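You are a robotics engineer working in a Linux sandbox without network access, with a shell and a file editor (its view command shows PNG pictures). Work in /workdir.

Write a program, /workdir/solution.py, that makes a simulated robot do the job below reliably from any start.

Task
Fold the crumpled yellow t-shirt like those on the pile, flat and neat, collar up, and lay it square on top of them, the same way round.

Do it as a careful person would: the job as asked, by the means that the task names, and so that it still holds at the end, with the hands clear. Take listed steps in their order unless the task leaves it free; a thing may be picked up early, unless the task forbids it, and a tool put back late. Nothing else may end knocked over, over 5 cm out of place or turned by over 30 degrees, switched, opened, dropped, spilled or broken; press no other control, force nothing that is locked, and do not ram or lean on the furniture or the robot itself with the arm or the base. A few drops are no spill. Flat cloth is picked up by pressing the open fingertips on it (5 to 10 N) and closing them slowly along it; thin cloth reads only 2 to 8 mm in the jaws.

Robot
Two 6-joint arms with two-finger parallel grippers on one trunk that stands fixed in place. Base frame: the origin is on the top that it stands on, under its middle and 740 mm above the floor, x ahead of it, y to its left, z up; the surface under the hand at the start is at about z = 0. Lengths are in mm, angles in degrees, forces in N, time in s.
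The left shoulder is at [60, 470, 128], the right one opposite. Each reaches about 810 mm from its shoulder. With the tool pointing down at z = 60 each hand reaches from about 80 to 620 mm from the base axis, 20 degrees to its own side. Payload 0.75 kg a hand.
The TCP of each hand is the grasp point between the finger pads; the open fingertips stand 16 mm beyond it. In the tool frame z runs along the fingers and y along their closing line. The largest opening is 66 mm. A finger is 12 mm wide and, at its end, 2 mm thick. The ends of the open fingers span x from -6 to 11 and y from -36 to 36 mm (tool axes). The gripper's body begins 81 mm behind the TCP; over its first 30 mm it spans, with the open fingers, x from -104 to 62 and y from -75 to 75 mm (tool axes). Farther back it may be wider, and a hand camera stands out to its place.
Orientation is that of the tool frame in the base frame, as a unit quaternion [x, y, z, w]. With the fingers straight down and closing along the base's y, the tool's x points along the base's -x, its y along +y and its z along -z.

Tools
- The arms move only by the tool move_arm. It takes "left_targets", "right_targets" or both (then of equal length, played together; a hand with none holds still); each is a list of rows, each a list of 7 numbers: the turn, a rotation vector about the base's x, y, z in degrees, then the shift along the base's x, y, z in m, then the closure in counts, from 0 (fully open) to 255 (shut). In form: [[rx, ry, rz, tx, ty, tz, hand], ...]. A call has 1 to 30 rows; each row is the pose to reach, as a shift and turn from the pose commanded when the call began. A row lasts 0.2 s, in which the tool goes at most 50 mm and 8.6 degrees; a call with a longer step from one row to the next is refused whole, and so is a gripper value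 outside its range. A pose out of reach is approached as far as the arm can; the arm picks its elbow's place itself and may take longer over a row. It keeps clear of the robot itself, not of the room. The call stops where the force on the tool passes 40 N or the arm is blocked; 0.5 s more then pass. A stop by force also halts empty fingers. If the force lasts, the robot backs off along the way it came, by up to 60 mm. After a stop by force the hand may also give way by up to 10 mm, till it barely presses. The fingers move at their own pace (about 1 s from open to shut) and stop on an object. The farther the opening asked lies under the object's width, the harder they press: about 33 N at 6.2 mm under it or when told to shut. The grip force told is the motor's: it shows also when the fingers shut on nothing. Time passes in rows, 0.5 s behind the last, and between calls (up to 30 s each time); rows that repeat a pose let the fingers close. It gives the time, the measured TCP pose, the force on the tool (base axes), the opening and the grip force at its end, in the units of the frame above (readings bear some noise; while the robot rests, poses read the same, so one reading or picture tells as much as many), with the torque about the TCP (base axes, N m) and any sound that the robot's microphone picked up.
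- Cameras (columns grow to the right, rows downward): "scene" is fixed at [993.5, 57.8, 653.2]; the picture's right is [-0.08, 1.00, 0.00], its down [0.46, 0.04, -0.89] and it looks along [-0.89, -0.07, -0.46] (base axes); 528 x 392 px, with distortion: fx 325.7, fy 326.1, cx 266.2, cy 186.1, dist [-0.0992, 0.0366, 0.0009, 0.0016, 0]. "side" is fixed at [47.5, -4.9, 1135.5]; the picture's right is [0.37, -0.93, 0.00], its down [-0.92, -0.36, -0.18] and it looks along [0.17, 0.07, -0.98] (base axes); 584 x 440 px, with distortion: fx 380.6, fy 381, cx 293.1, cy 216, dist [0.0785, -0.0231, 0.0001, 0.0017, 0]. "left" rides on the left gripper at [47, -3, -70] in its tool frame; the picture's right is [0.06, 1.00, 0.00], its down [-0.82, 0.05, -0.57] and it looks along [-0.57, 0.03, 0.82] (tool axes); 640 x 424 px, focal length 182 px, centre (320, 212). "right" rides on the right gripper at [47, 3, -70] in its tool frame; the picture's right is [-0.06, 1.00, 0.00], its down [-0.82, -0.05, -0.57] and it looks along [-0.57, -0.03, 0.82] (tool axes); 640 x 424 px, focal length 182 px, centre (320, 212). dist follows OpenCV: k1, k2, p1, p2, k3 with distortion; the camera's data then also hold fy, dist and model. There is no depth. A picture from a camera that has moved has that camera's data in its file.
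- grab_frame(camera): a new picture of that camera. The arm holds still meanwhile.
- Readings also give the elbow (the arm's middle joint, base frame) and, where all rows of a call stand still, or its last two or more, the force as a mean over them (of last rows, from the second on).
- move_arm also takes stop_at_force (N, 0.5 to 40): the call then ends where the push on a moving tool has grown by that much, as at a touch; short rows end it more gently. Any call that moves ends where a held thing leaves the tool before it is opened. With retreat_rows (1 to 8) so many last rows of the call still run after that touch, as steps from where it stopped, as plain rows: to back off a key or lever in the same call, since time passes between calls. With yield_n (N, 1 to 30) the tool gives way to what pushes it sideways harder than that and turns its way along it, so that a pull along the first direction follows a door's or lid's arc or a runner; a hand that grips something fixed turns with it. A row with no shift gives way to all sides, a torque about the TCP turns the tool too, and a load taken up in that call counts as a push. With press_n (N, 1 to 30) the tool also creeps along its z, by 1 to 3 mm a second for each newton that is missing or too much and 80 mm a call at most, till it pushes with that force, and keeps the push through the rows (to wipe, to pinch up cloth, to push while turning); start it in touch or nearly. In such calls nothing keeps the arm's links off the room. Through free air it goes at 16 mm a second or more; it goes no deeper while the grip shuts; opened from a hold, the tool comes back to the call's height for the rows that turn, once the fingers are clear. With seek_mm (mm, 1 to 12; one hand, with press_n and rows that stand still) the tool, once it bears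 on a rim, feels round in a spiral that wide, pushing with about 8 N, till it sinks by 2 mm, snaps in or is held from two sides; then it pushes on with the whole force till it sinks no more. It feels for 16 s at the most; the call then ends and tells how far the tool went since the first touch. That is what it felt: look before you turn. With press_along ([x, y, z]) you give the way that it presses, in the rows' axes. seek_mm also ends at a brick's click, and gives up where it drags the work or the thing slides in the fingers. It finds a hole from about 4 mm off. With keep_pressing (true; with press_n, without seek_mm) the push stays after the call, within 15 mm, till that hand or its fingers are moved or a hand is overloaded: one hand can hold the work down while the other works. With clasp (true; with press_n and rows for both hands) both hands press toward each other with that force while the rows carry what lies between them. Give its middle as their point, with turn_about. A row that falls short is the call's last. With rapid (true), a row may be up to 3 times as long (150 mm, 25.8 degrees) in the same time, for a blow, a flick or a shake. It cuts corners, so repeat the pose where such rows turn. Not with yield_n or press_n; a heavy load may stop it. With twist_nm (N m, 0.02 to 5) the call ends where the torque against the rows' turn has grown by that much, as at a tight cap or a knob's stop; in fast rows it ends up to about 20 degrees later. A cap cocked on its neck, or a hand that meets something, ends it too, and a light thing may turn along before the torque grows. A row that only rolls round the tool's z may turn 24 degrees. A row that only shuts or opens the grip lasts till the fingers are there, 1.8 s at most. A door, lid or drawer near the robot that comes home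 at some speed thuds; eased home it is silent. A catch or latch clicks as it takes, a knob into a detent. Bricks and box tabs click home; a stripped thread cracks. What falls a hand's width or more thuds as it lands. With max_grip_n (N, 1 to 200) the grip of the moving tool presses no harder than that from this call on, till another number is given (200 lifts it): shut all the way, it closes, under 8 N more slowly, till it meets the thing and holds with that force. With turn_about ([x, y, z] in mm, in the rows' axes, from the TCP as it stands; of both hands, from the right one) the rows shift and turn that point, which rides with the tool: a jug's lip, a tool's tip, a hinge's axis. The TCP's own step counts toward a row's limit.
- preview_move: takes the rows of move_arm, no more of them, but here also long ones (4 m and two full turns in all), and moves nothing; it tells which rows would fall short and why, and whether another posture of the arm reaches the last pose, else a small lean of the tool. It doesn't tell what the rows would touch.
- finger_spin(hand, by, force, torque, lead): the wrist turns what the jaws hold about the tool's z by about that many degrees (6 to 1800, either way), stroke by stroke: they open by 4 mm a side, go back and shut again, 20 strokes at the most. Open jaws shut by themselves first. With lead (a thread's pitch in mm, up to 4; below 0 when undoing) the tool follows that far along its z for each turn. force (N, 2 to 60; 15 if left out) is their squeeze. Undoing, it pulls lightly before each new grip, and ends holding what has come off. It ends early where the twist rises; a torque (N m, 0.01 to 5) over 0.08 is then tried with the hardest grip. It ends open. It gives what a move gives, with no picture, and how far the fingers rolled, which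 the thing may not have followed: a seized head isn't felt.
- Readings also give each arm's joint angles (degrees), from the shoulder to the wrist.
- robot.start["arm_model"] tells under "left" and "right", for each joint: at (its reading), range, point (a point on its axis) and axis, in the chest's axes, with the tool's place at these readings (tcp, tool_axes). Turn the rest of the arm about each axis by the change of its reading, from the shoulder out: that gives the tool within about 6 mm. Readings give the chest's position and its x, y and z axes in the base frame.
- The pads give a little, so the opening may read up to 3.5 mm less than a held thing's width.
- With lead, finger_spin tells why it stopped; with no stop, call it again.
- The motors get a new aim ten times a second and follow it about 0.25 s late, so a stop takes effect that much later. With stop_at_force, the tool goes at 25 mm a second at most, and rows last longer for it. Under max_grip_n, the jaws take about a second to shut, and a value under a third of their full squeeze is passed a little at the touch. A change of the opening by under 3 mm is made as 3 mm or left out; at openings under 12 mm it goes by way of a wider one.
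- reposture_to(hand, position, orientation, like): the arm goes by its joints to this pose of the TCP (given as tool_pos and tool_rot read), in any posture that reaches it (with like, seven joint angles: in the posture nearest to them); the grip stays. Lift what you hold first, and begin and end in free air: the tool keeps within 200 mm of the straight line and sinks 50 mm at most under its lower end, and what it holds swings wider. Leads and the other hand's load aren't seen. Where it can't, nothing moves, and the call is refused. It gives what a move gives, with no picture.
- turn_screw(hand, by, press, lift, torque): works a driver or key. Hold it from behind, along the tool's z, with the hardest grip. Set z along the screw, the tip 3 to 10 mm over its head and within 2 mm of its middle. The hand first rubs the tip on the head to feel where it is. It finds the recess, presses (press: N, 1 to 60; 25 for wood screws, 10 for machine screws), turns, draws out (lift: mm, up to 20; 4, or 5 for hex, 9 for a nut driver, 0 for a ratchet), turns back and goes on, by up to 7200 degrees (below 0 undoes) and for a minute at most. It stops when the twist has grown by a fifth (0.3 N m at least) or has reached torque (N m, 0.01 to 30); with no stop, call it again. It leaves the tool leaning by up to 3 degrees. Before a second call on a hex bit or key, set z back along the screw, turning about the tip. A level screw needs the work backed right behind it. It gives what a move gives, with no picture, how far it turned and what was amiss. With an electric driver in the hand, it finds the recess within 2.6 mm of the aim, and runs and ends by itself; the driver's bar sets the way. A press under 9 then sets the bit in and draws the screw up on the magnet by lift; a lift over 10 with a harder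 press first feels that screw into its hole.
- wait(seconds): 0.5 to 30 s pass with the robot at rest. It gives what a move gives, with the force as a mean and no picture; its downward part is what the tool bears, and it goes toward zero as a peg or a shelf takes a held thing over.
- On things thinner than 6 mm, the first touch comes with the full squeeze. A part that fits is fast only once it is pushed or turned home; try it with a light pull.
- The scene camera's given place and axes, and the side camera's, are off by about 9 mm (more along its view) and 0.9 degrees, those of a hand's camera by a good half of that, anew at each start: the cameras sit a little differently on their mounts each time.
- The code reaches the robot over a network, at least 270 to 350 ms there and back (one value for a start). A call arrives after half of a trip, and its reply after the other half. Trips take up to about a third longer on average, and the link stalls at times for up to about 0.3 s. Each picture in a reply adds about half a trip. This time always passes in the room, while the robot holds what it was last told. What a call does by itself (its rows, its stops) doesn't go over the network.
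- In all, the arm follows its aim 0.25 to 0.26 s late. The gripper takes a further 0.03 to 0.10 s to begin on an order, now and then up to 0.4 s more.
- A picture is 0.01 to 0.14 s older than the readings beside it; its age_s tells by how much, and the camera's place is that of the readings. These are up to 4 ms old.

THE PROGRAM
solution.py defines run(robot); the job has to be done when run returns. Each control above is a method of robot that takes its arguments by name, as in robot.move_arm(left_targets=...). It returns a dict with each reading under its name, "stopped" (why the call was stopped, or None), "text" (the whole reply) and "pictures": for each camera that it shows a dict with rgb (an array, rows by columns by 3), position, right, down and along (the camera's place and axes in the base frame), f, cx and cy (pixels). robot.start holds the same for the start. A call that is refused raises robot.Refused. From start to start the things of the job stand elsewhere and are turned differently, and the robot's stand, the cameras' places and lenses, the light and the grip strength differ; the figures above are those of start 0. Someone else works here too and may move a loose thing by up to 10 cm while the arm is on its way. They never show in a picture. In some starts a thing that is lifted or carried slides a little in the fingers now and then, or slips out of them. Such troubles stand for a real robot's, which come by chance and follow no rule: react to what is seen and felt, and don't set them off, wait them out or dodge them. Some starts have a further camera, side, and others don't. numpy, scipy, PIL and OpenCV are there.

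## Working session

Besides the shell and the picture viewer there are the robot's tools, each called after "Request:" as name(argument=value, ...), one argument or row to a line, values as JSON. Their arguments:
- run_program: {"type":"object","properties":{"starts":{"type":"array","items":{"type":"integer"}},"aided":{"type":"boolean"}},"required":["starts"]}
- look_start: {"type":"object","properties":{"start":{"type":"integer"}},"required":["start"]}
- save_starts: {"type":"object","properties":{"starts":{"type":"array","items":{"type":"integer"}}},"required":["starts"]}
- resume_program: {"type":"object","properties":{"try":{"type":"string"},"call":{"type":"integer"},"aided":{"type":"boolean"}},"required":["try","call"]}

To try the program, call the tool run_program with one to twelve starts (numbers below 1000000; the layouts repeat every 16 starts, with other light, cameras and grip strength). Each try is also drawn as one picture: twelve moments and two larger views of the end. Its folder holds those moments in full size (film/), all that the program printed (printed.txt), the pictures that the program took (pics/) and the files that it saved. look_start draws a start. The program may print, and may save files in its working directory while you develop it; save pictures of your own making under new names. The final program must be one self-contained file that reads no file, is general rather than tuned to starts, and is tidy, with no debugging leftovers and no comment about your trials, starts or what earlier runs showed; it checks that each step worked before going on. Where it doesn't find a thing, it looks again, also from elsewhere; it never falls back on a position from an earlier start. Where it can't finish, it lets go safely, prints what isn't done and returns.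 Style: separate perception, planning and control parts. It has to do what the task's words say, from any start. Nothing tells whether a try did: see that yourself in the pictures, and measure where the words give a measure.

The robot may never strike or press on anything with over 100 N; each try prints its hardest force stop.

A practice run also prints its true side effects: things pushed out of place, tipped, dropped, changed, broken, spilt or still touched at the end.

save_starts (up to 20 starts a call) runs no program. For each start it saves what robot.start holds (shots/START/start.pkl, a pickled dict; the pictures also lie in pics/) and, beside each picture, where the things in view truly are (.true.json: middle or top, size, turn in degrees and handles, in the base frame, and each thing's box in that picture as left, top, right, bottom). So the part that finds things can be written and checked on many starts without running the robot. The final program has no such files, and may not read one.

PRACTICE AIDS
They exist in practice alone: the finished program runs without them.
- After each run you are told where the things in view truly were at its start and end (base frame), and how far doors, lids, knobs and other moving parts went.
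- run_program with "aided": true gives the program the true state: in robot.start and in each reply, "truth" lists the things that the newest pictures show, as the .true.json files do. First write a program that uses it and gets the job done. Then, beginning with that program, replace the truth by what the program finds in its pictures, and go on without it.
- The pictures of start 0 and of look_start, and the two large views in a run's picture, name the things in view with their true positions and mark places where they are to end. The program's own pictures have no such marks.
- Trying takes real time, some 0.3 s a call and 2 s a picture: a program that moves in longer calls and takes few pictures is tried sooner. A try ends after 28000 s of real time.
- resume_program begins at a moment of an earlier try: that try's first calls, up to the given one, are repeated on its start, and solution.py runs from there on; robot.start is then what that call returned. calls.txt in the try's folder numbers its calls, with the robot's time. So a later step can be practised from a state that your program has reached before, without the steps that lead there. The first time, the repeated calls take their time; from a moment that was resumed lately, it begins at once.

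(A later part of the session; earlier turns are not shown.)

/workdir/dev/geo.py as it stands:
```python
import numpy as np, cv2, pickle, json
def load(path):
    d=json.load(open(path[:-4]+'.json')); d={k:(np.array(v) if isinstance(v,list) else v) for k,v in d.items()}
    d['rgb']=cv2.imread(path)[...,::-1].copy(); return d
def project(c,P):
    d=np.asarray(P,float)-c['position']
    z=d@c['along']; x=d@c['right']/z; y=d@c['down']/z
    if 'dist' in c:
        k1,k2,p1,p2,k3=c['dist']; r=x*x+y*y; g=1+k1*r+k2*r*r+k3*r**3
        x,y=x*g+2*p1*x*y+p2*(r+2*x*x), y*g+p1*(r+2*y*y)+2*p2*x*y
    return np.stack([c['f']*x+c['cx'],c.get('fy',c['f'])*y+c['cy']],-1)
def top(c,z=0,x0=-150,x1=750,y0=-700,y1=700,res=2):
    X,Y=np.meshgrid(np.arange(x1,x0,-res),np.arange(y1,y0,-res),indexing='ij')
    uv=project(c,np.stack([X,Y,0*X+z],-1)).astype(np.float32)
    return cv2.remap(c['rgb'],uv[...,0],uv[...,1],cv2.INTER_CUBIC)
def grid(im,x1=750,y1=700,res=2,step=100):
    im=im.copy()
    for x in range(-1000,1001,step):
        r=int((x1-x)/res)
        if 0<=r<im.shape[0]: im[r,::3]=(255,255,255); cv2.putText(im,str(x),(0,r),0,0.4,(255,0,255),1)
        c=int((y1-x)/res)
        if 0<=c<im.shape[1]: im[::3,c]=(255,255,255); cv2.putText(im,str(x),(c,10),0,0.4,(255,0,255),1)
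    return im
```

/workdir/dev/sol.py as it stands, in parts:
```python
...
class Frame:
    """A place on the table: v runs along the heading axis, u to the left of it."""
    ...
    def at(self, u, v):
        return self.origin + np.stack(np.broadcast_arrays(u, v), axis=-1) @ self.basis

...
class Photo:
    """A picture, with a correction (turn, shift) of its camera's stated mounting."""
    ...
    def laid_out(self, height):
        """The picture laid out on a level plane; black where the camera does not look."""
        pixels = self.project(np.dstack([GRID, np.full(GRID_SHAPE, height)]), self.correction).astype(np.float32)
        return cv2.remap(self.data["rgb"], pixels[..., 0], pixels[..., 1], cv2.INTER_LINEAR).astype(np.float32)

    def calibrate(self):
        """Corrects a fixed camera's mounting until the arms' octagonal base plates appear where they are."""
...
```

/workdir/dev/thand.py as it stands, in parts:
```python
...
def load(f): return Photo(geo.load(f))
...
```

```bash
cd /workdir; cat dev/wrap.py; cat dev/tskew.py; cat runs/027_start101/calls.txt | cut -c1-250; ls runs/027_start108/pics
```

```text
"""Logging wrapper for development runs."""
import os, time, builtins, numpy as np, cv2
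np.set_printoptions(precision=0, suppress=True, linewidth=220)
LOG = open('log.txt', 'w', buffering=1)
START = int(''.join(c for c in os.getcwd().split('start')[-1].split('_')[0] if c.isdigit()))
def log(*a): builtins.print(*a, file=LOG)
class Logged:
    def __init__(s, robot):
        s.robot = robot; s.start = robot.start; s.Refused = robot.Refused; s.n = 0; s.t = 0; s.truth = None; s.things = []; s.note(robot.start)
    def note(s, r):
        s.t = r.get('t', s.t); s.cpu = time.process_time()
        for t in r.get('truth', []):
            if 'yellow' in t['name']: s.truth = t
        s.things = r.get('truth', s.things)
    def move_arm(s, **kw):
        t = time.time(); cpu = time.process_time()-s.cpu; r = s.robot.move_arm(**kw); s.n += 1; s.note(r)
        log('  #%d t=%.1f real=%.0f cpu=%.1f' % (s.n, s.t, time.time()-t, cpu), *[f"| {h[0]} {np.array(r[h+'_tool_pos'])} F{np.array(r[h+'_wrist_force'])} w{r[h+'_gripper_width']}" for h in ('left', 'right') if h+'_targets' in kw], r['stopped'] or '', [l for l in r['text'].split('\n') if ':' not in l[:24] and l][:3] if 'row' in r['text'] else '')
        return r
    def grab_frame(s, camera):
        r = s.robot.grab_frame(camera=camera); s.n += 1; s.note(r)
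        if s.truth and camera == 'side': log('  #%d pic' % s.n, np.array(s.truth['own_corners']).round().astype(int).tolist(), s.truth['neck'], s.truth['lies_open'], s.truth['top_z'], 'corners', np.array(s.truth.get('corners', [[0, 0]]))[:, :2].astype(int).tolist(), 'red', [t['centre'] for t in s.things if 'red' in t['name']])
        return r
    def __getattr__(s, k):
        def f(**kw):
            r = getattr(s.robot, k)(**kw); s.n += 1; s.note(r); return r
        return f
def px(p): return np.round((np.array((380, 650))-1-(np.asarray(p, float)[..., :2]-(-100., -620.))/2)[..., ::-1]).astype(np.int32)
def draw(robot, rgb, name, lines=(), dots=()):
    im = np.ascontiguousarray(rgb[::-1, ::-1].astype(np.uint8))
    for l, c in zip(lines, [(255, 0, 255), (0, 255, 255), (0, 255, 0), (255, 255, 255)]*3): cv2.polylines(im, [px(l)], True, c, 1)
    for d in dots: cv2.circle(im, tuple(map(int, px(d))), 4, (0, 255, 0), 1)
    t = robot.truth
    if t:
        for k, q in zip(['H1', 'H2', 'S1', 'S2', 'N'], t['own_corners']+[t['neck']]):
            u = tuple(map(int, px(q))); cv2.circle(im, u, 2, (255, 0, 0), -1); cv2.putText(im, k, u, 0, .4, (0, 0, 255), 1)
    cv2.imwrite(f'v{robot.n:03d}_{name}.png', im[..., ::-1])
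import sys, pickle; sys.path.insert(0,'/workdir/dev')
from tstrip3 import *
out=[]
for d in sorted(sum([glob.glob(f'/workdir/runs/{r}_start*') for r in sys.argv[1:]],[])):
    if d.endswith('110'): continue
    B=sorted((num(h),k,h) for k in HANDS for h in sorted(glob.glob(d+f'/pics/*_{k}.png'),key=num)[1:] if json.load(open(h[:-3]+'json'))['position'][2]<200)
    S=list(sides(d)); pile=None
    for n,o,c in pairs(d):
        on=area(TopView(o,60.).yellow&filled([(40,-330),(40,-170),(230,-330),(230,-170)]))>8000
        try:
            if not on: pile=top_of_pile(o,c,'red'); n0=n; continue
            p=top_of_pile(o,c,'yellow')
        except Setback: continue
        E=[(k,band_edge(geo.load(h)['rgb'],SIDE[k]),np.array(json.load(open(h[:-3]+'json'))['position'])) for m,k,h in B if n0<m<n]
        if len(E)<4 or any(e[1] is None for e in E): continue
        held=[q for m,q in S if n0<m<n-3]; held=[q for q in held if area(TopView(q,60.).dark&filled([(40,-330),(40,-170),(230,-330),(230,-170)]))>3000]
        fr=pile.frame; sh=p.shirt; mid=sh.sides(fr,-80).mean(); us=np.arange(-55,56,10.)
        e=np.array([sh.ends(fr,mid+u)[0] for u in us]); slant=np.degrees(np.polyfit(us,e,1)[0])
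        v=TopView(held[-1],pile.top+10); Y=fr.local(GRID[shrunk(v.yellow,2)]); Y=Y[(abs(Y[:,0])<120)&(Y[:,1]<-50)&(Y[:,1]>-160)]
        hm=np.percentile(Y[:,0],[1,99]) if len(Y)>50 else np.array([np.nan]*2)
        he=np.array([Y[abs(Y[:,0]-hm.mean()-u)<4,1].min(initial=0) for u in us]); ok=he<-60; hs=np.degrees(np.polyfit(us[ok],he[ok],1)[0]) if ok.sum()>5 else np.nan
        out.append(dict(run=d[-12:],n=n,d1=E[0][1]-E[1][1],d2=E[-2][1]-E[-1][1],m1=(E[0][1]+E[1][1])/2,slant=slant,mid=mid,far=sh.sides(fr,60).mean(),near=e.mean()+pile.size[1]/2,lay=len(held),hs=hs,hm=hm.mean(),hn=np.median(he[ok])+pile.size[1]/2 if ok.any() else np.nan,top=pile.top,w=p.size[0],L=p.size[1],wc=np.ptp(sh.sides(fr,-80))))
        print(*[f'{k} {v:.0f}' if not isinstance(v,str) else v[-11:].replace('_start',':') for k,v in out[-1].items()])
pickle.dump(out,open('/tmp/skew.pkl','wb'))
1 1.3 s move_arm
2 1.6 s grab_frame
3 2.4 s grab_frame
4 2.9 s grab_frame
5 4.9 s move_arm
6 5.2 s grab_frame
7 7.2 s move_arm
8 10.7 s move_arm
9 12.3 s move_arm
10 13.5 s move_arm
11 14.6 s move_arm
12 15.6 s move_arm
13 16.6 s move_arm
14 17.6 s move_arm
15 18.7 s move_arm
16 20.0 s move_arm
17 21.0 s move_arm
18 22.4 s move_arm
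000_left.json
000_left.png
000_right.json
000_right.png
000_scene.json
000_scene.png
000_side.json
000_side.png
002_side.json
002_side.png
003_scene.json
003_scene.png
004_side.json
004_side.png
006_right.json
006_right.png
022_left.json
022_left.png
023_right.json
023_right.png
025_side.json
025_side.png
029_side.json
029_side.png
```

```bash
cd /workdir; rm -f view/*.png; cat runs/027_start107/log.txt | cut -c1-260 | tail -22; python3 - <<'E'
import cv2, glob, numpy as np
rows=[]
for s in [105,108,20,107,109]:
    d=f'runs/027_start{s}/pics/'
    L=sorted(glob.glob(d+'*_left.png'))[-1]; R=sorted(glob.glob(d+'*_right.png'))[-1]; S=sorted(glob.glob(d+'*_side.png'))[-2]
    ims=[cv2.resize(cv2.imread(f),(480,318)) for f in (L,R,S)]
    cv2.putText(ims[0],str(s),(5,20),0,.7,(0,255,0),2)
    rows.append(np.hstack(ims))
cv2.imwrite('view/a.png',np.vstack(rows))
E
```

```text
  #1 t=1.3 real=2 cpu=0.0 | l [304. 538. 238.] F[0. 1. 2.] w65.9 | r [ 305. -541.  238.] F[ 4. -1.  1.] w65.9  
LOOK run area 312
  #5 t=4.8 real=3 cpu=0.1 | r [ 162. -260.  359.] F[-1. -2. -5.] w65.9  
  #7 t=7.0 real=2 cpu=0.1 | r [ 299. -539.  243.] F[ 0. -1.  2.] w65.9  
PILE red [ 133. -251.] 1.0 [177. 213.] 71
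BAND -87.1 [  46. -253.] [ 133. -251.] 1.0 top 70.8
STATES {'left': array([  49., -222.,   81., -104.,  -13.,  -50.,   66.]), 'right': array([  50., -282.,   81.,   91.,   -0.,   24.,   66.])}
  #8 t=10.6 real=4 cpu=0.5 | l [ 177. -208.  221.] F[-4. 13. -2.] w65.9 | r [ 181. -286.  232.] F[2. 1. 3.] w65.9  
  #9 t=12.2 real=2 cpu=0.0 | l [  50. -211.  139.] F[  1. -14.  -2.] w65.9 | r [  51. -287.  169.] F[-1.  2.  3.] w65.9  
  #10 t=13.4 real=1 cpu=0.0 | l [  54. -210.  125.] F[ 0. -5.  1.] w65.9 | r [  50. -287.  123.] F[ 1. -1.  2.] w65.9  
  #11 t=14.4 real=1 cpu=0.0 | l [  53. -211.  123.] F[ 0. -1.  2.] w65.9 | r [  50. -287.  115.] F[ 0. -1.  3.] w65.9  
  #12 t=15.4 real=1 cpu=0.0 | r [  51. -287.  107.] F[-0.  0.  3.] w65.9  
  #13 t=16.3 real=1 cpu=0.0 | r [  51. -288.   98.] F[ 1. -1.  3.] w65.9  
  #14 t=17.3 real=1 cpu=0.0 | r [  51. -287.   91.] F[-0. -1.  3.] w65.9  
  #15 t=18.3 real=1 cpu=0.0 | r [  51. -287.   82.] F[-2.  0.  4.] w65.9  
  #16 t=19.3 real=1 cpu=0.0 | r [  52. -286.   76.] F[-1. -2.  8.] w65.9  
  #17 t=20.3 real=2 cpu=0.0 | r [  52. -284.   73.] F[ -0. -14.  25.] w65.9  
TOUCH left 110:104.9(2) at 51.2 -221.6
TOUCH right 91:95.5(3) 83:87.5(3) 75:79.3(3) 67:71.7(3) 59:63.4(4) 51:56.6(8) 43:53.8(25) at 51.7 -280.0
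  #21 t=23.6 real=5 cpu=0.1 | l [ 185. -208.  218.] F[-2.  7. -0.] w65.9 | r [ 178. -287.  231.] F[-1. -1. -3.] w65.9  
  #22 t=26.6 real=3 cpu=0.1 | l [303. 540. 234.] F[-3. -2. -2.] w65.9 | r [ 301. -539.  239.] F[-5.  2. -3.] w65.9  
```

View /workdir/view/a.png

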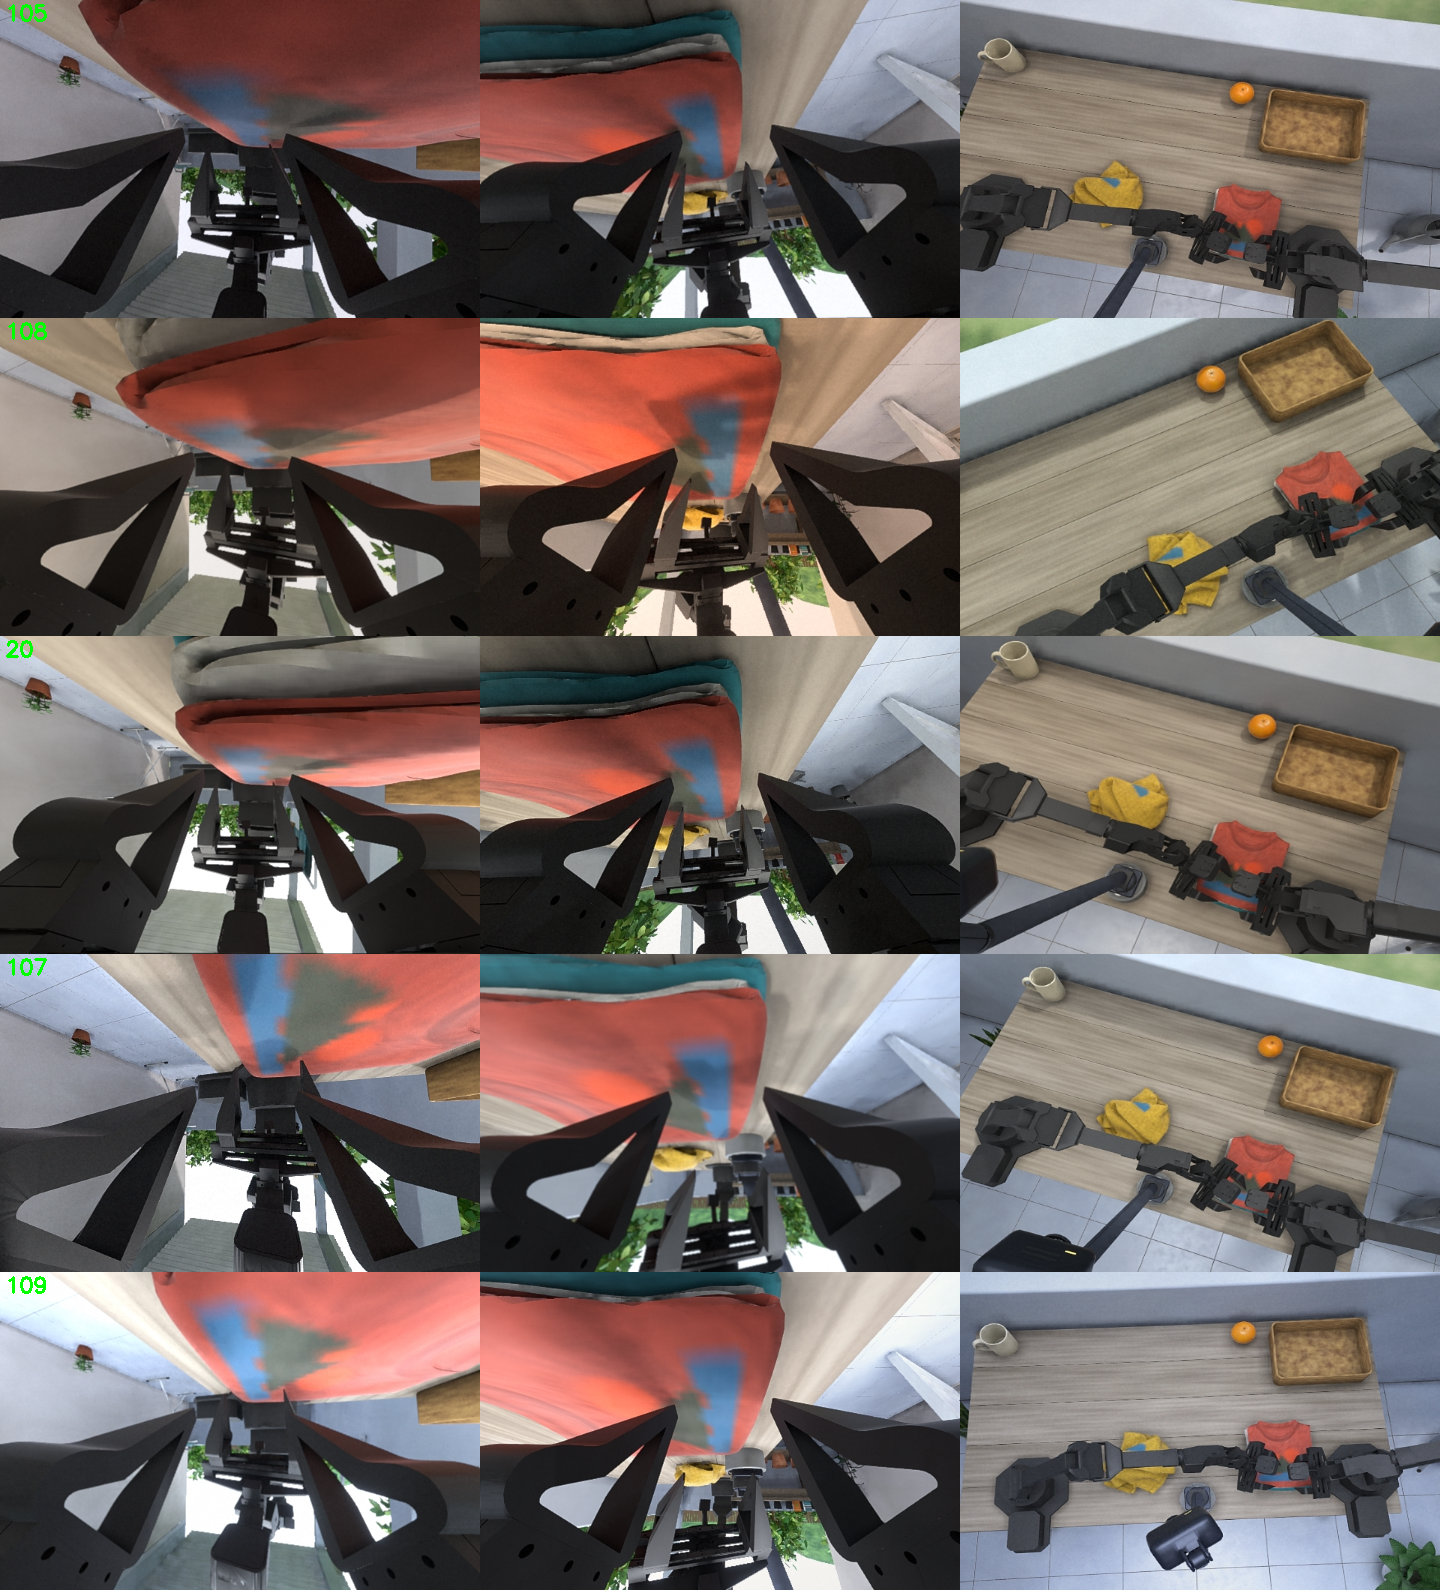

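```bash
cd /workdir; for d in runs/022_start*; do echo "== $d $(tail -1 $d/calls.txt)"; cat $d/printed.txt | cut -c1-200; done
```

```text
== runs/022_start100 78 167.1 s move_arm
The shirt lies folded on the pile.
== runs/022_start101 278 689.9 s move_arm
Setback: the strip is not as wide as it should be
Setback: the shirt lies askew
Setback: the right hand did not catch the strip with its flap
Setback: stopped in row 5 (right hand): the force on the tool passed its limit at 40 N (the readings are from after the stop); the commanded pose is now the measured one
The shirt lies folded on the pile.
== runs/022_start102 91 251.2 s move_arm
Setback: the left hand cannot reach [495. 355.  14.]
Setback: the left hand cannot reach [495. 327.  14.]
Setback: the shirt slipped from the left hand
Setback: the shirt slipped from the left hand
Setback: the left hand fell short
Setback: the left hand cannot reach [495. 346.  14.]
Setback: the left hand cannot reach [495. 355.  14.]
Setback: the left hand cannot reach [495. 321.  14.]
Not done: the shirt is not folded and stacked; the left hand cannot reach [495. 321.  14.]
== runs/022_start103 144 329.7 s move_arm
Setback: the shirt's edges are off the pile's
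Setback: the fingers did not catch the cloth
Setback: the fingers did not catch the cloth
Setback: the fingers did not catch the cloth
Setback: the fingers did not catch the cloth
Setback: the fingers did not catch the cloth
Setback: the fingers did not catch the cloth
Setback: the fingers did not catch the cloth
Not done: the shirt is not folded and stacked; the fingers did not catch the cloth
== runs/022_start104 109 288.6 s move_arm
Setback: the strip is not as wide as it should be
The shirt lies folded on the pile.
== runs/022_start105 363 907.7 s move_arm
Setback: the strip is not as wide as it should be
Setback: the shirt's hem does not show
Setback: the strip is not as wide as it should be
Setback: the collar does not show at the shirt's far end
Setback: the shirt's edges are off the pile's
Setback: the shirt slipped from the right hand
Setback: the collar is not in the middle
Setback: stopped in row 4 (right hand): the force on the tool passed its limit at 40 N (the readings are from after the stop); the commanded pose is now the measured one
Not done: the shirt is not folded and stacked; stopped in row 4 (right hand): the force on the tool passed its limit at 40 N (the readings are from after the stop); the commanded pose is now the measu
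== runs/022_start106 78 161.6 s move_arm
The shirt lies folded on the pile.
== runs/022_start107 76 169.7 s move_arm
The shirt lies folded on the pile.
== runs/022_start108 453 1111.8 s move_arm
Setback: the shirt lies askew
Setback: a part of the shirt sticks out
Setback: the collar is not in the middle
Setback: the strip is not as wide as it should be
Setback: the collar does not show at the shirt's far end
Setback: the shirt's hem does not show
Setback: a part of the shirt sticks out
Setback: the shirt's hem does not show
Not done: the shirt is not folded and stacked; the shirt's hem does not show
== runs/022_start109 114 311.0 s move_arm
The shirt lies folded on the pile.
== runs/022_start110 399 932.0 s move_arm
Setback: the print does not show on top of the pile
Setback: the print does not show on top of the pile
Setback: the print does not show on top of the pile
Setback: the yellow shirt is not in view
Setback: the print does not show on top of the pile
Setback: the fingers did not catch the cloth
Setback: the strip is not as wide as it should be
Setback: the yellow shirt is not in view
Not done: the shirt is not folded and stacked; the yellow shirt is not in view
== runs/022_start111 242 582.0 s move_arm
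Setback: the shirt is not square
Setback: the strip is not as wide as it should be
Setback: the strip's sides are not straight
The shirt lies folded on the pile.
```

```bash
cd /workdir; cat dev/tpack3.py dev/looks.py dev/tstrip3.py dev/sides.py; cat dev/tcams.py
```

```text
import sys; sys.path.insert(0,'/workdir/dev')
from looks import *
np.set_printoptions(precision=0, suppress=True, linewidth=220)
ims=[]
for d in sorted(sum([glob.glob(f'/workdir/runs/{r}_start*') for r in sys.argv[2:]],[])):
    pile=None
    for n,o,c in pairs(d):
        v=TopView(o,60.); on=area(v.yellow&filled([(40,-330),(40,-170),(230,-330),(230,-170)]))>8000
        try:
            if not on: pile=top_of_pile(o,c,'red'); continue
            p=top_of_pile(o,c,'yellow'); fl=' '.join('%.2f'%v for v in packet_flaws(p,pile).values())
            ps=np.array([p.shirt.sides(pile.frame,v) for v in (-70,0,65)])*(-1,1)-pile.size[0]/2
            print(d[-3:],n,'pile',pile.size,round(pile.top),'|',p.size,'edges',ps.ravel(),fl)
        except Setback as e:
            print(d[-3:],n,e)
            if not on: continue
        U,V=np.meshgrid(np.arange(125,-125,-1.1),np.arange(140,-140,-1.1)); fr=pile.frame if pile else Frame((133,-252),0)
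        uv=c.project(np.dstack([fr.at(U,V),0*U+72]),c.correction).astype(np.float32); im=cv2.remap(c.data['rgb'],uv[...,0],uv[...,1],cv2.INTER_CUBIC)
        P=lambda u,v:(int((125-u)/1.1),int((140-v)/1.1)); cv2.rectangle(im,P(94.5,114.5),P(-94.5,-114.5),(255,255,255),1)
        cv2.putText(im,f'{d[-3:]}:{n}',(3,12),0,.45,(255,255,255)); ims.append(im)
cols=6; ims+=[0*ims[0]]*(-len(ims)%cols)
cv2.imwrite(sys.argv[1],np.vstack([np.hstack(ims[i:i+cols]) for i in range(0,len(ims),cols)])[...,::-1])
import sys, glob, json; sys.path.insert(0,'/workdir/dev')
import geo, numpy as np, cv2
from sol import *
num=lambda f:int(f.split('/')[-1].split('_')[0])
def pairs(d):
    S=sorted(glob.glob(d+'/pics/*_side.png'),key=num)[1:]; H=[h for h in sorted(glob.glob(d+'/pics/*_right.png'),key=num)[1:] if json.load(open(h[:-3]+'json'))['position'][2]>300]
    p0=Photo(geo.load(S[0])); p0.calibrate()
    for h in H:
        o=Photo(geo.load([s for s in S if num(s)<num(h)][-1])); o.correction=p0.correction
        yield num(h),o,Photo(geo.load(h))
def paint(v):
    im=np.zeros(v.rgb.shape,np.uint8)+40
    for m,c in ((v.wood,(128,128,128)),(v.dark,(0,0,0)),(v.yellow,(255,255,0)),(v.red,(255,0,0)),(v.green,(0,160,0)),(v.blue,(0,80,255))): im[m]=c
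    return im
import sys; sys.path.insert(0,'/workdir/dev')
from looks import *
np.set_printoptions(precision=0, suppress=True, linewidth=220)
ims=[]
def sides(d):
    S=sorted(glob.glob(d+'/pics/*_side.png'),key=num)[1:]; p0=Photo(geo.load(S[0])); p0.calibrate(); last=-9
    for f in S:
        n=num(f); skip=n==last+1; last=n
        if skip: continue
        p=Photo(geo.load(f)); p.correction=p0.correction; yield n,p
def triples(d):
    L=list(sides(d)); bed=Frame((106,45),12)
    for i in range(2,len(L)):
        s=Shirt(TopView(L[i][1],7.),'yellow')
        if not 45000<area(s.mask)<85000 or not s.shows_print(): continue
        h=Shirt(TopView(L[i-1][1],7.),'yellow'); f=Shirt(TopView(L[i-2][1],4.),'yellow')
        if not (area(h.mask)>80000 and area(f.mask)>115000 and area(f.mask)>area(h.mask)+15000): continue
        try: fr=flat_frame(f,bed)
        except Setback: continue
        yield L[i][0],f,h,s,fr
if __name__=='__main__':
  class P: size=np.array([179.,215])
  for d in sorted(sum([glob.glob(f'/workdir/runs/{r}_start*') for r in sys.argv[2:]],[])):
    B=[]
    for k in HANDS:
        B+=[(num(h),k[0],band_edge(geo.load(h)['rgb'],SIDE[k])) for h in sorted(glob.glob(d+f'/pics/*_{k}.png'),key=num)[1:] if json.load(open(h[:-3]+'json'))['position'][2]<200]
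    for n,f,h,s,fr in triples(d):
        try:
            q=s.squared(fr,40,370); w=np.array([np.ptp(s.sides(q,v)) for v in (40,200,340)]); fl=' '.join('%.2f'%v for v in strip_flaws(s,q,P).values()); nk=s.neck(q)[0]
        except Setback as e: fl=str(e); nk=99
        print(d[-3:],n,'half',np.array([h.sides(fr,v)[0] for v in (40,200,340)]),'strip R',np.array([s.sides(fr,v)[0] for v in (40,200,340)]),'L',np.array([s.sides(fr,v)[1] for v in (40,200,340)]),'w',w,'nk %d'%nk,fl,[(k,e and round(e)) for m,k,e in sorted(B) if n<m<n+24])
        U,V=np.meshgrid(np.arange(140,-140,-2.),np.arange(460,-30,-2.)); im=np.dstack([sample(s.view.rgb[...,c],fr.at(U,V)) for c in range(3)]).astype(np.uint8)
        cv2.putText(im,f'{d[-3:]}:{n}',(3,12),0,.4,(0,0,255)); ims.append(im)
  cols=10; ims+=[0*ims[0]]*(-len(ims)%cols)
  cv2.imwrite(sys.argv[1],np.vstack([np.hstack(ims[i:i+cols]) for i in range(0,len(ims),cols)])[...,::-1])
"""sides.py out cols scale run:start:first:last  -> top views of the side camera's pictures, with masks"""
import sys, glob; sys.path.insert(0,'/workdir/dev')
import geo, numpy as np, cv2
from sol import *
ims=[]; sc=float(sys.argv[3])
for a in sys.argv[4:]:
    r,s,lo,hi=a.split(':'); S=sorted(glob.glob(f'/workdir/runs/{r}_start{s}/pics/*_side.png'),key=lambda f:int(f.split('/')[-1].split('_')[0]))[1:]
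    p0=Photo(geo.load(S[0])); p0.calibrate(); last=-9
    for f in S:
        n=int(f.split('/')[-1].split('_')[0]); skip=n==last+1; last=n
        if not int(lo)<=n<=int(hi) or skip: continue
        p=Photo(geo.load(f)); p.correction=p0.correction; v=TopView(p,4.); im=v.rgb.astype(np.uint8)
        m=v.garment('yellow'); im[m&~shrunk(m,2)]=(255,0,255)
        im=cv2.resize(np.ascontiguousarray(im[::-1,::-1][10:350,20:520]),None,fx=sc,fy=sc,interpolation=cv2.INTER_AREA); cv2.putText(im,f'{s}:{n}',(3,12),0,.45,(0,0,255),1); ims.append(im)
cols=int(sys.argv[2]); ims+=[0*ims[0]]*(-len(ims)%cols)
cv2.imwrite(sys.argv[1],np.vstack([np.hstack(ims[i:i+cols]) for i in range(0,len(ims),cols)])[...,::-1])
import sys, glob, pickle; sys.path.insert(0,'/workdir/dev')
from looks import *
np.set_printoptions(precision=0, suppress=True, linewidth=220)
rows=[]; cast={k:[] for k in ('side','scene','left','right')}
flat=filled([(100,-130),(480,-120),(540,135),(420,380),(60,200)]); pile=filled([(20,-345),(20,-157),(250,-345),(250,-157)])
for d in sorted(glob.glob('/workdir/shots/*'),key=lambda d:int(d.split('/')[-1])):
    n=int(d.split('/')[-1]); st=pickle.load(open(d+'/start.pkl','rb')); P=st['pictures']
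    for k,c in P.items():
        rgb=Photo(c).laid_out(0.); m=(rgb.sum(2)>0)&TopView.TABLE_MIDDLE; t=rgb[m]; t=t[t.sum(1)>np.percentile(t.sum(1),50)]; t=np.median(t,0)
        cast[k].append((n,*t))
    if 'side' not in P: print(n,'NO SIDE'); continue
    p=Photo(P['side']); seen=p.laid_out(4.).sum(2)>0; s2=p.laid_out(75.).sum(2)>0
    rows.append((int(GRID[seen[:,370],370][:,0].max()),n,round(seen[flat].mean(),2),round(s2[pile].mean(),2),round(P['side']['f']/P['side']['rgb'].shape[1],2),P['side']['rgb'].shape[:2]))
print('x reach of side',[r[:5] for r in sorted(rows)[:12]])
print('pile seen',[(r[1],float(r[3])) for r in sorted(rows,key=lambda r:r[3])[:25]])
for k,v in cast.items():
    v=np.array(v); r=np.log(v[:,1]/v[:,2]); b=np.log(v[:,3]/v[:,2])
    print(k,'clipped',int((v[:,1:].max(1)>250).sum()),'of',len(v),'| bluest',*v[np.argsort(r-b)[:5]],'| reddest',*v[np.argsort(b-r)[:3]],'| bright',*v[np.argsort(-v[:,2])[:3]],'| dark',*v[np.argsort(v[:,2])[:2]])
```

```bash
cd /workdir; rm -f view/*.png; python3 dev/tpack3.py view/a.png 022 | cut -c1-200; python3 dev/tcams.py | cut -c1-900
```

```text
100 100 pile [180. 215.] 58 | [181. 224.] edges [-15.  -4.  -7.   3.  -2.   6.] 0.31 0.83 0.00 0.01 0.45 0.22 0.28 0.53
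101 138 pile [179. 215.] 66 | [191. 225.] edges [ -6. -13.  -2.   3.  -1.  14.] 0.27 0.71 0.00 1.02 0.74 0.37 0.39 0.00
101 323 pile [179. 215.] 66 | [195. 236.] edges [ 0. -5.  6. 10.  5.  2.] 0.76 0.67 0.00 0.21 0.63 0.88 0.82 1.07
103 89 pile [175. 211.] 83 | [172. 216.] edges [-27.   3. -18.   1.  -7.   8.] 0.56 1.46 0.59 0.32 0.78 -0.43 0.35 0.67
104 137 pile [180. 215.] 69 | [194. 219.] edges [-12.  -3.  -6.   9.  -1.  17.] 0.39 0.85 0.00 0.31 0.66 -0.29 0.14 0.80
105 222 the collar does not show at the shirt's far end
105 307 pile [183. 217.] 47 | [179. 221.] edges [-11. -11.  -4.  -3.  -1.  -4.] 0.58 1.32 0.00 0.06 0.53 0.49 0.54 1.07
105 406 pile [183. 217.] 47 | [217. 228.] edges [-2. -7. 16.  6. 27. 11.] 1.52 1.38 0.25 0.39 1.42 0.10 0.47 1.73
106 98 pile [175. 211.] 83 | [187. 223.] edges [-14.   9.  -2.   4.   7.   9.] 0.31 0.78 0.00 0.60 0.43 -0.01 0.33 0.27
107 96 pile [177. 214.] 69 | [189. 222.] edges [-10.  -7.  -1.  -2.   6.   8.] 0.23 0.60 0.00 0.05 0.74 -0.22 0.27 0.00
108 86 pile [179. 215.] 66 | [177. 218.] edges [ -3. -11.  -7.   3. -12.   8.] 0.50 0.70 0.33 1.06 0.15 -0.69 0.29 0.53
108 190 pile [179. 215.] 66 | [218. 251.] edges [ 6. 11. 14. 13. 16. 27.] 1.80 1.53 0.00 0.10 1.59 0.42 4.30 3.20
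108 269 pile [179. 215.] 66 | [196. 218.] edges [ -6. -13.  -0.   3.   4.  15.] 0.55 0.76 0.00 0.74 1.04 0.21 0.31 1.47
108 386 the collar does not show at the shirt's far end
108 484 pile [179. 215.] 66 | [193. 230.] edges [-11. -11.   4.   7.   4.  12.] 0.47 0.62 0.00 0.49 1.29 0.08 1.69 0.00
109 143 pile [177. 213.] 72 | [183. 218.] edges [ -3. -12.  -6.   1.  -2.  11.] 0.13 0.67 0.00 0.61 0.47 0.17 0.39 0.13
110 5 the print does not show on top of the pile
110 10 the print does not show on top of the pile
110 15 the print does not show on top of the pile
110 20 the print does not show on top of the pile
110 124 the yellow shirt is not in view
110 128 the print does not show on top of the pile
110 192 the print does not show on top of the pile
110 219 the yellow shirt is not in view
110 223 the yellow shirt is not in view
110 304 the yellow shirt is not in view
110 308 the print does not show on top of the pile
110 446 the yellow shirt is not in view
110 450 the yellow shirt is not in view
111 98 pile [175. 211.] 80 | [196. 213.] edges [-14. -12.   4.  -1.  11.   9.] 0.73 0.77 0.19 0.08 1.08 -0.03 0.36 0.67
111 284 pile [175. 212.] 79 | [193. 221.] edges [ -6. -12.   4.  -1.   9.  10.] 0.57 0.66 0.00 0.34 0.78 -0.06 0.26 0.27
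x reach of side [(484, 262, np.float64(0.93), np.float64(0.6), 1.0), (504, 102, np.float64(0.97), np.float64(0.81), 1.0), (622, 101, np.float64(1.0), np.float64(1.0), 1.0), (642, 228, np.float64(1.0), np.float64(1.0), 0.99), (650, 243, np.float64(1.0), np.float64(0.88), 0.94), (654, 229, np.float64(1.0), np.float64(1.0), 1.0), (656, 236, np.float64(1.0), np.float64(0.09), 0.83), (658, 0, np.float64(1.0), np.float64(1.0), 0.65), (658, 1, np.float64(1.0), np.float64(1.0), 0.81), (658, 2, np.float64(1.0), np.float64(1.0), 0.9), (658, 3, np.float64(1.0), np.float64(1.0), 0.71), (658, 4, np.float64(1.0), np.float64(1.0), 0.74)]
pile seen [(236, 0.09), (262, 0.6), (17, 0.65), (102, 0.81), (243, 0.88), (999, 0.96), (255, 0.98), (0, 1.0), (1, 1.0), (2, 1.0), (3, 1.0), (4, 1.0), (5, 1.0), (6, 1.0), (7, 1.0), (8, 1.0), (9, 1.0), (10, 1.0), (11, 1.0), (12, 1.0), (13, 1.0), (14, 1.0), (15, 1.0), (16, 1.0), (18, 1.0)]
side clipped 1 of 136 | bluest [110. 138. 139. 138.] [ 28. 158. 162. 155.] [239. 146. 145. 139.] [ 21. 157. 157. 149.] [265. 181. 181. 170.] | reddest [215. 170. 129. 103.] [102. 178. 155. 126.] [900008.    153.    132.    109.] | bright [251. 254. 246. 229.] [246. 215. 198. 179.] [12345.   215.   195.   170.] | dark [80007.   114.   110.   100.] [50004.   126.   115.   100.]
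scene clipped 1 of 136 | bluest [120011.    211.    223.    238.] [ 23. 214. 223. 233.] [241. 203. 209. 216.] [200. 241. 253. 254.] [225. 165. 174. 173.] | reddest [900008.    186.    156.    125.] [261. 184. 159. 131.] [234. 164. 143. 117.] | bright [200. 241. 253. 254.] [  0. 241. 244. 246.] [ 23. 214. 223. 233.] | dark [249. 114. 107.  94.] [111. 140. 126. 106.]
left clipped 0 of 136 | bluest [110. 158. 153. 150.] [241. 190. 187. 180.] [238. 212. 212. 199.] [243. 183. 180. 171.] [239. 166. 165. 155.] | reddest [60005.   172.   152.   125.] [247. 206. 179. 150.] [215. 166. 146. 121.] | bright [109. 242. 235. 224.] [228. 250. 232. 203.] [232. 247. 219. 191.] | dark [233. 138. 126. 113.] [262. 143. 131. 117.]
right clipped 2 of 136 | bluest [110.  87. 210. 255.] [212. 167. 169. 166.] [241. 167. 167. 164.] [239. 168. 170. 162.] [230. 171. 168. 162.] | reddest [108. 215. 171. 134.] [900008.    184.    159.    129.] [232. 212. 180. 150.] | bright [210. 255. 253. 221.] [ 29. 244. 228. 202.] [ 24. 250. 219. 180.] | dark [255. 106.  95.  81.] [262. 136. 126. 115.]
```

View /workdir/view/a.png

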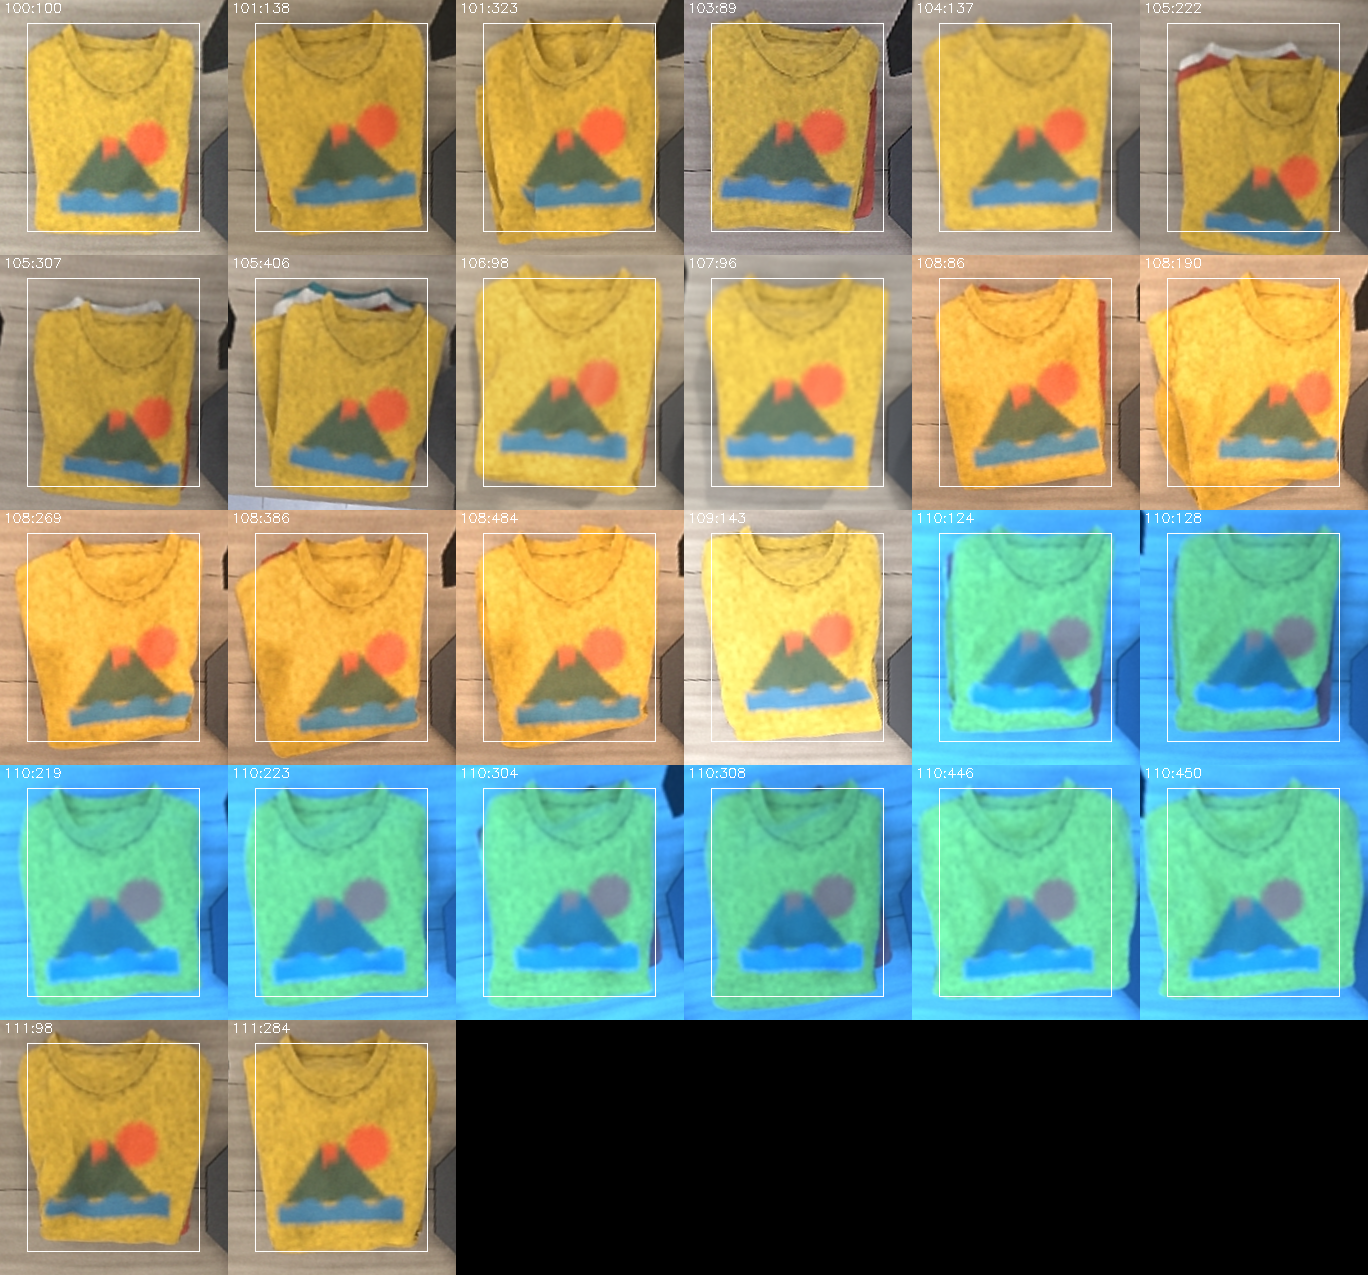

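```bash
cd /workdir; rm -f view/*.png; python3 - <<'E'
import sys, pickle; sys.path.insert(0,'dev')
from looks import *
rows=[]
for n in (102,262,236,17,101):
    P=pickle.load(open(f'shots/{n}/start.pkl','rb'))['pictures']; ims=[]
    for k in ('side','scene'):
        p=Photo(P[k]); p.calibrate(); im=np.ascontiguousarray(p.laid_out(4.).astype(np.uint8)[::-1,::-1]); cv2.putText(im,f'{n} {k} {np.round(p.correction,1)}',(3,14),0,.45,(255,0,0),1)
        px=lambda q: np.round((np.array((380, 650))-1-(np.asarray(q,float)-(-100.,-620.))/2)[...,::-1]).astype(np.int32)
        fr=Frame((106,45),12); cv2.polylines(im,[px(fr.at(np.array([-156,156,156,250,50,-50,-250,-156]),np.array([0,0,250,330,424,424,330,250])))],True,(255,0,255))
        ims.append(im)
    rows.append(np.hstack(ims))
cv2.imwrite('view/a.png',cv2.resize(np.vstack(rows),None,fx=.85,fy=.85,interpolation=cv2.INTER_AREA)[...,::-1])
E
```

```text
(no output)
```

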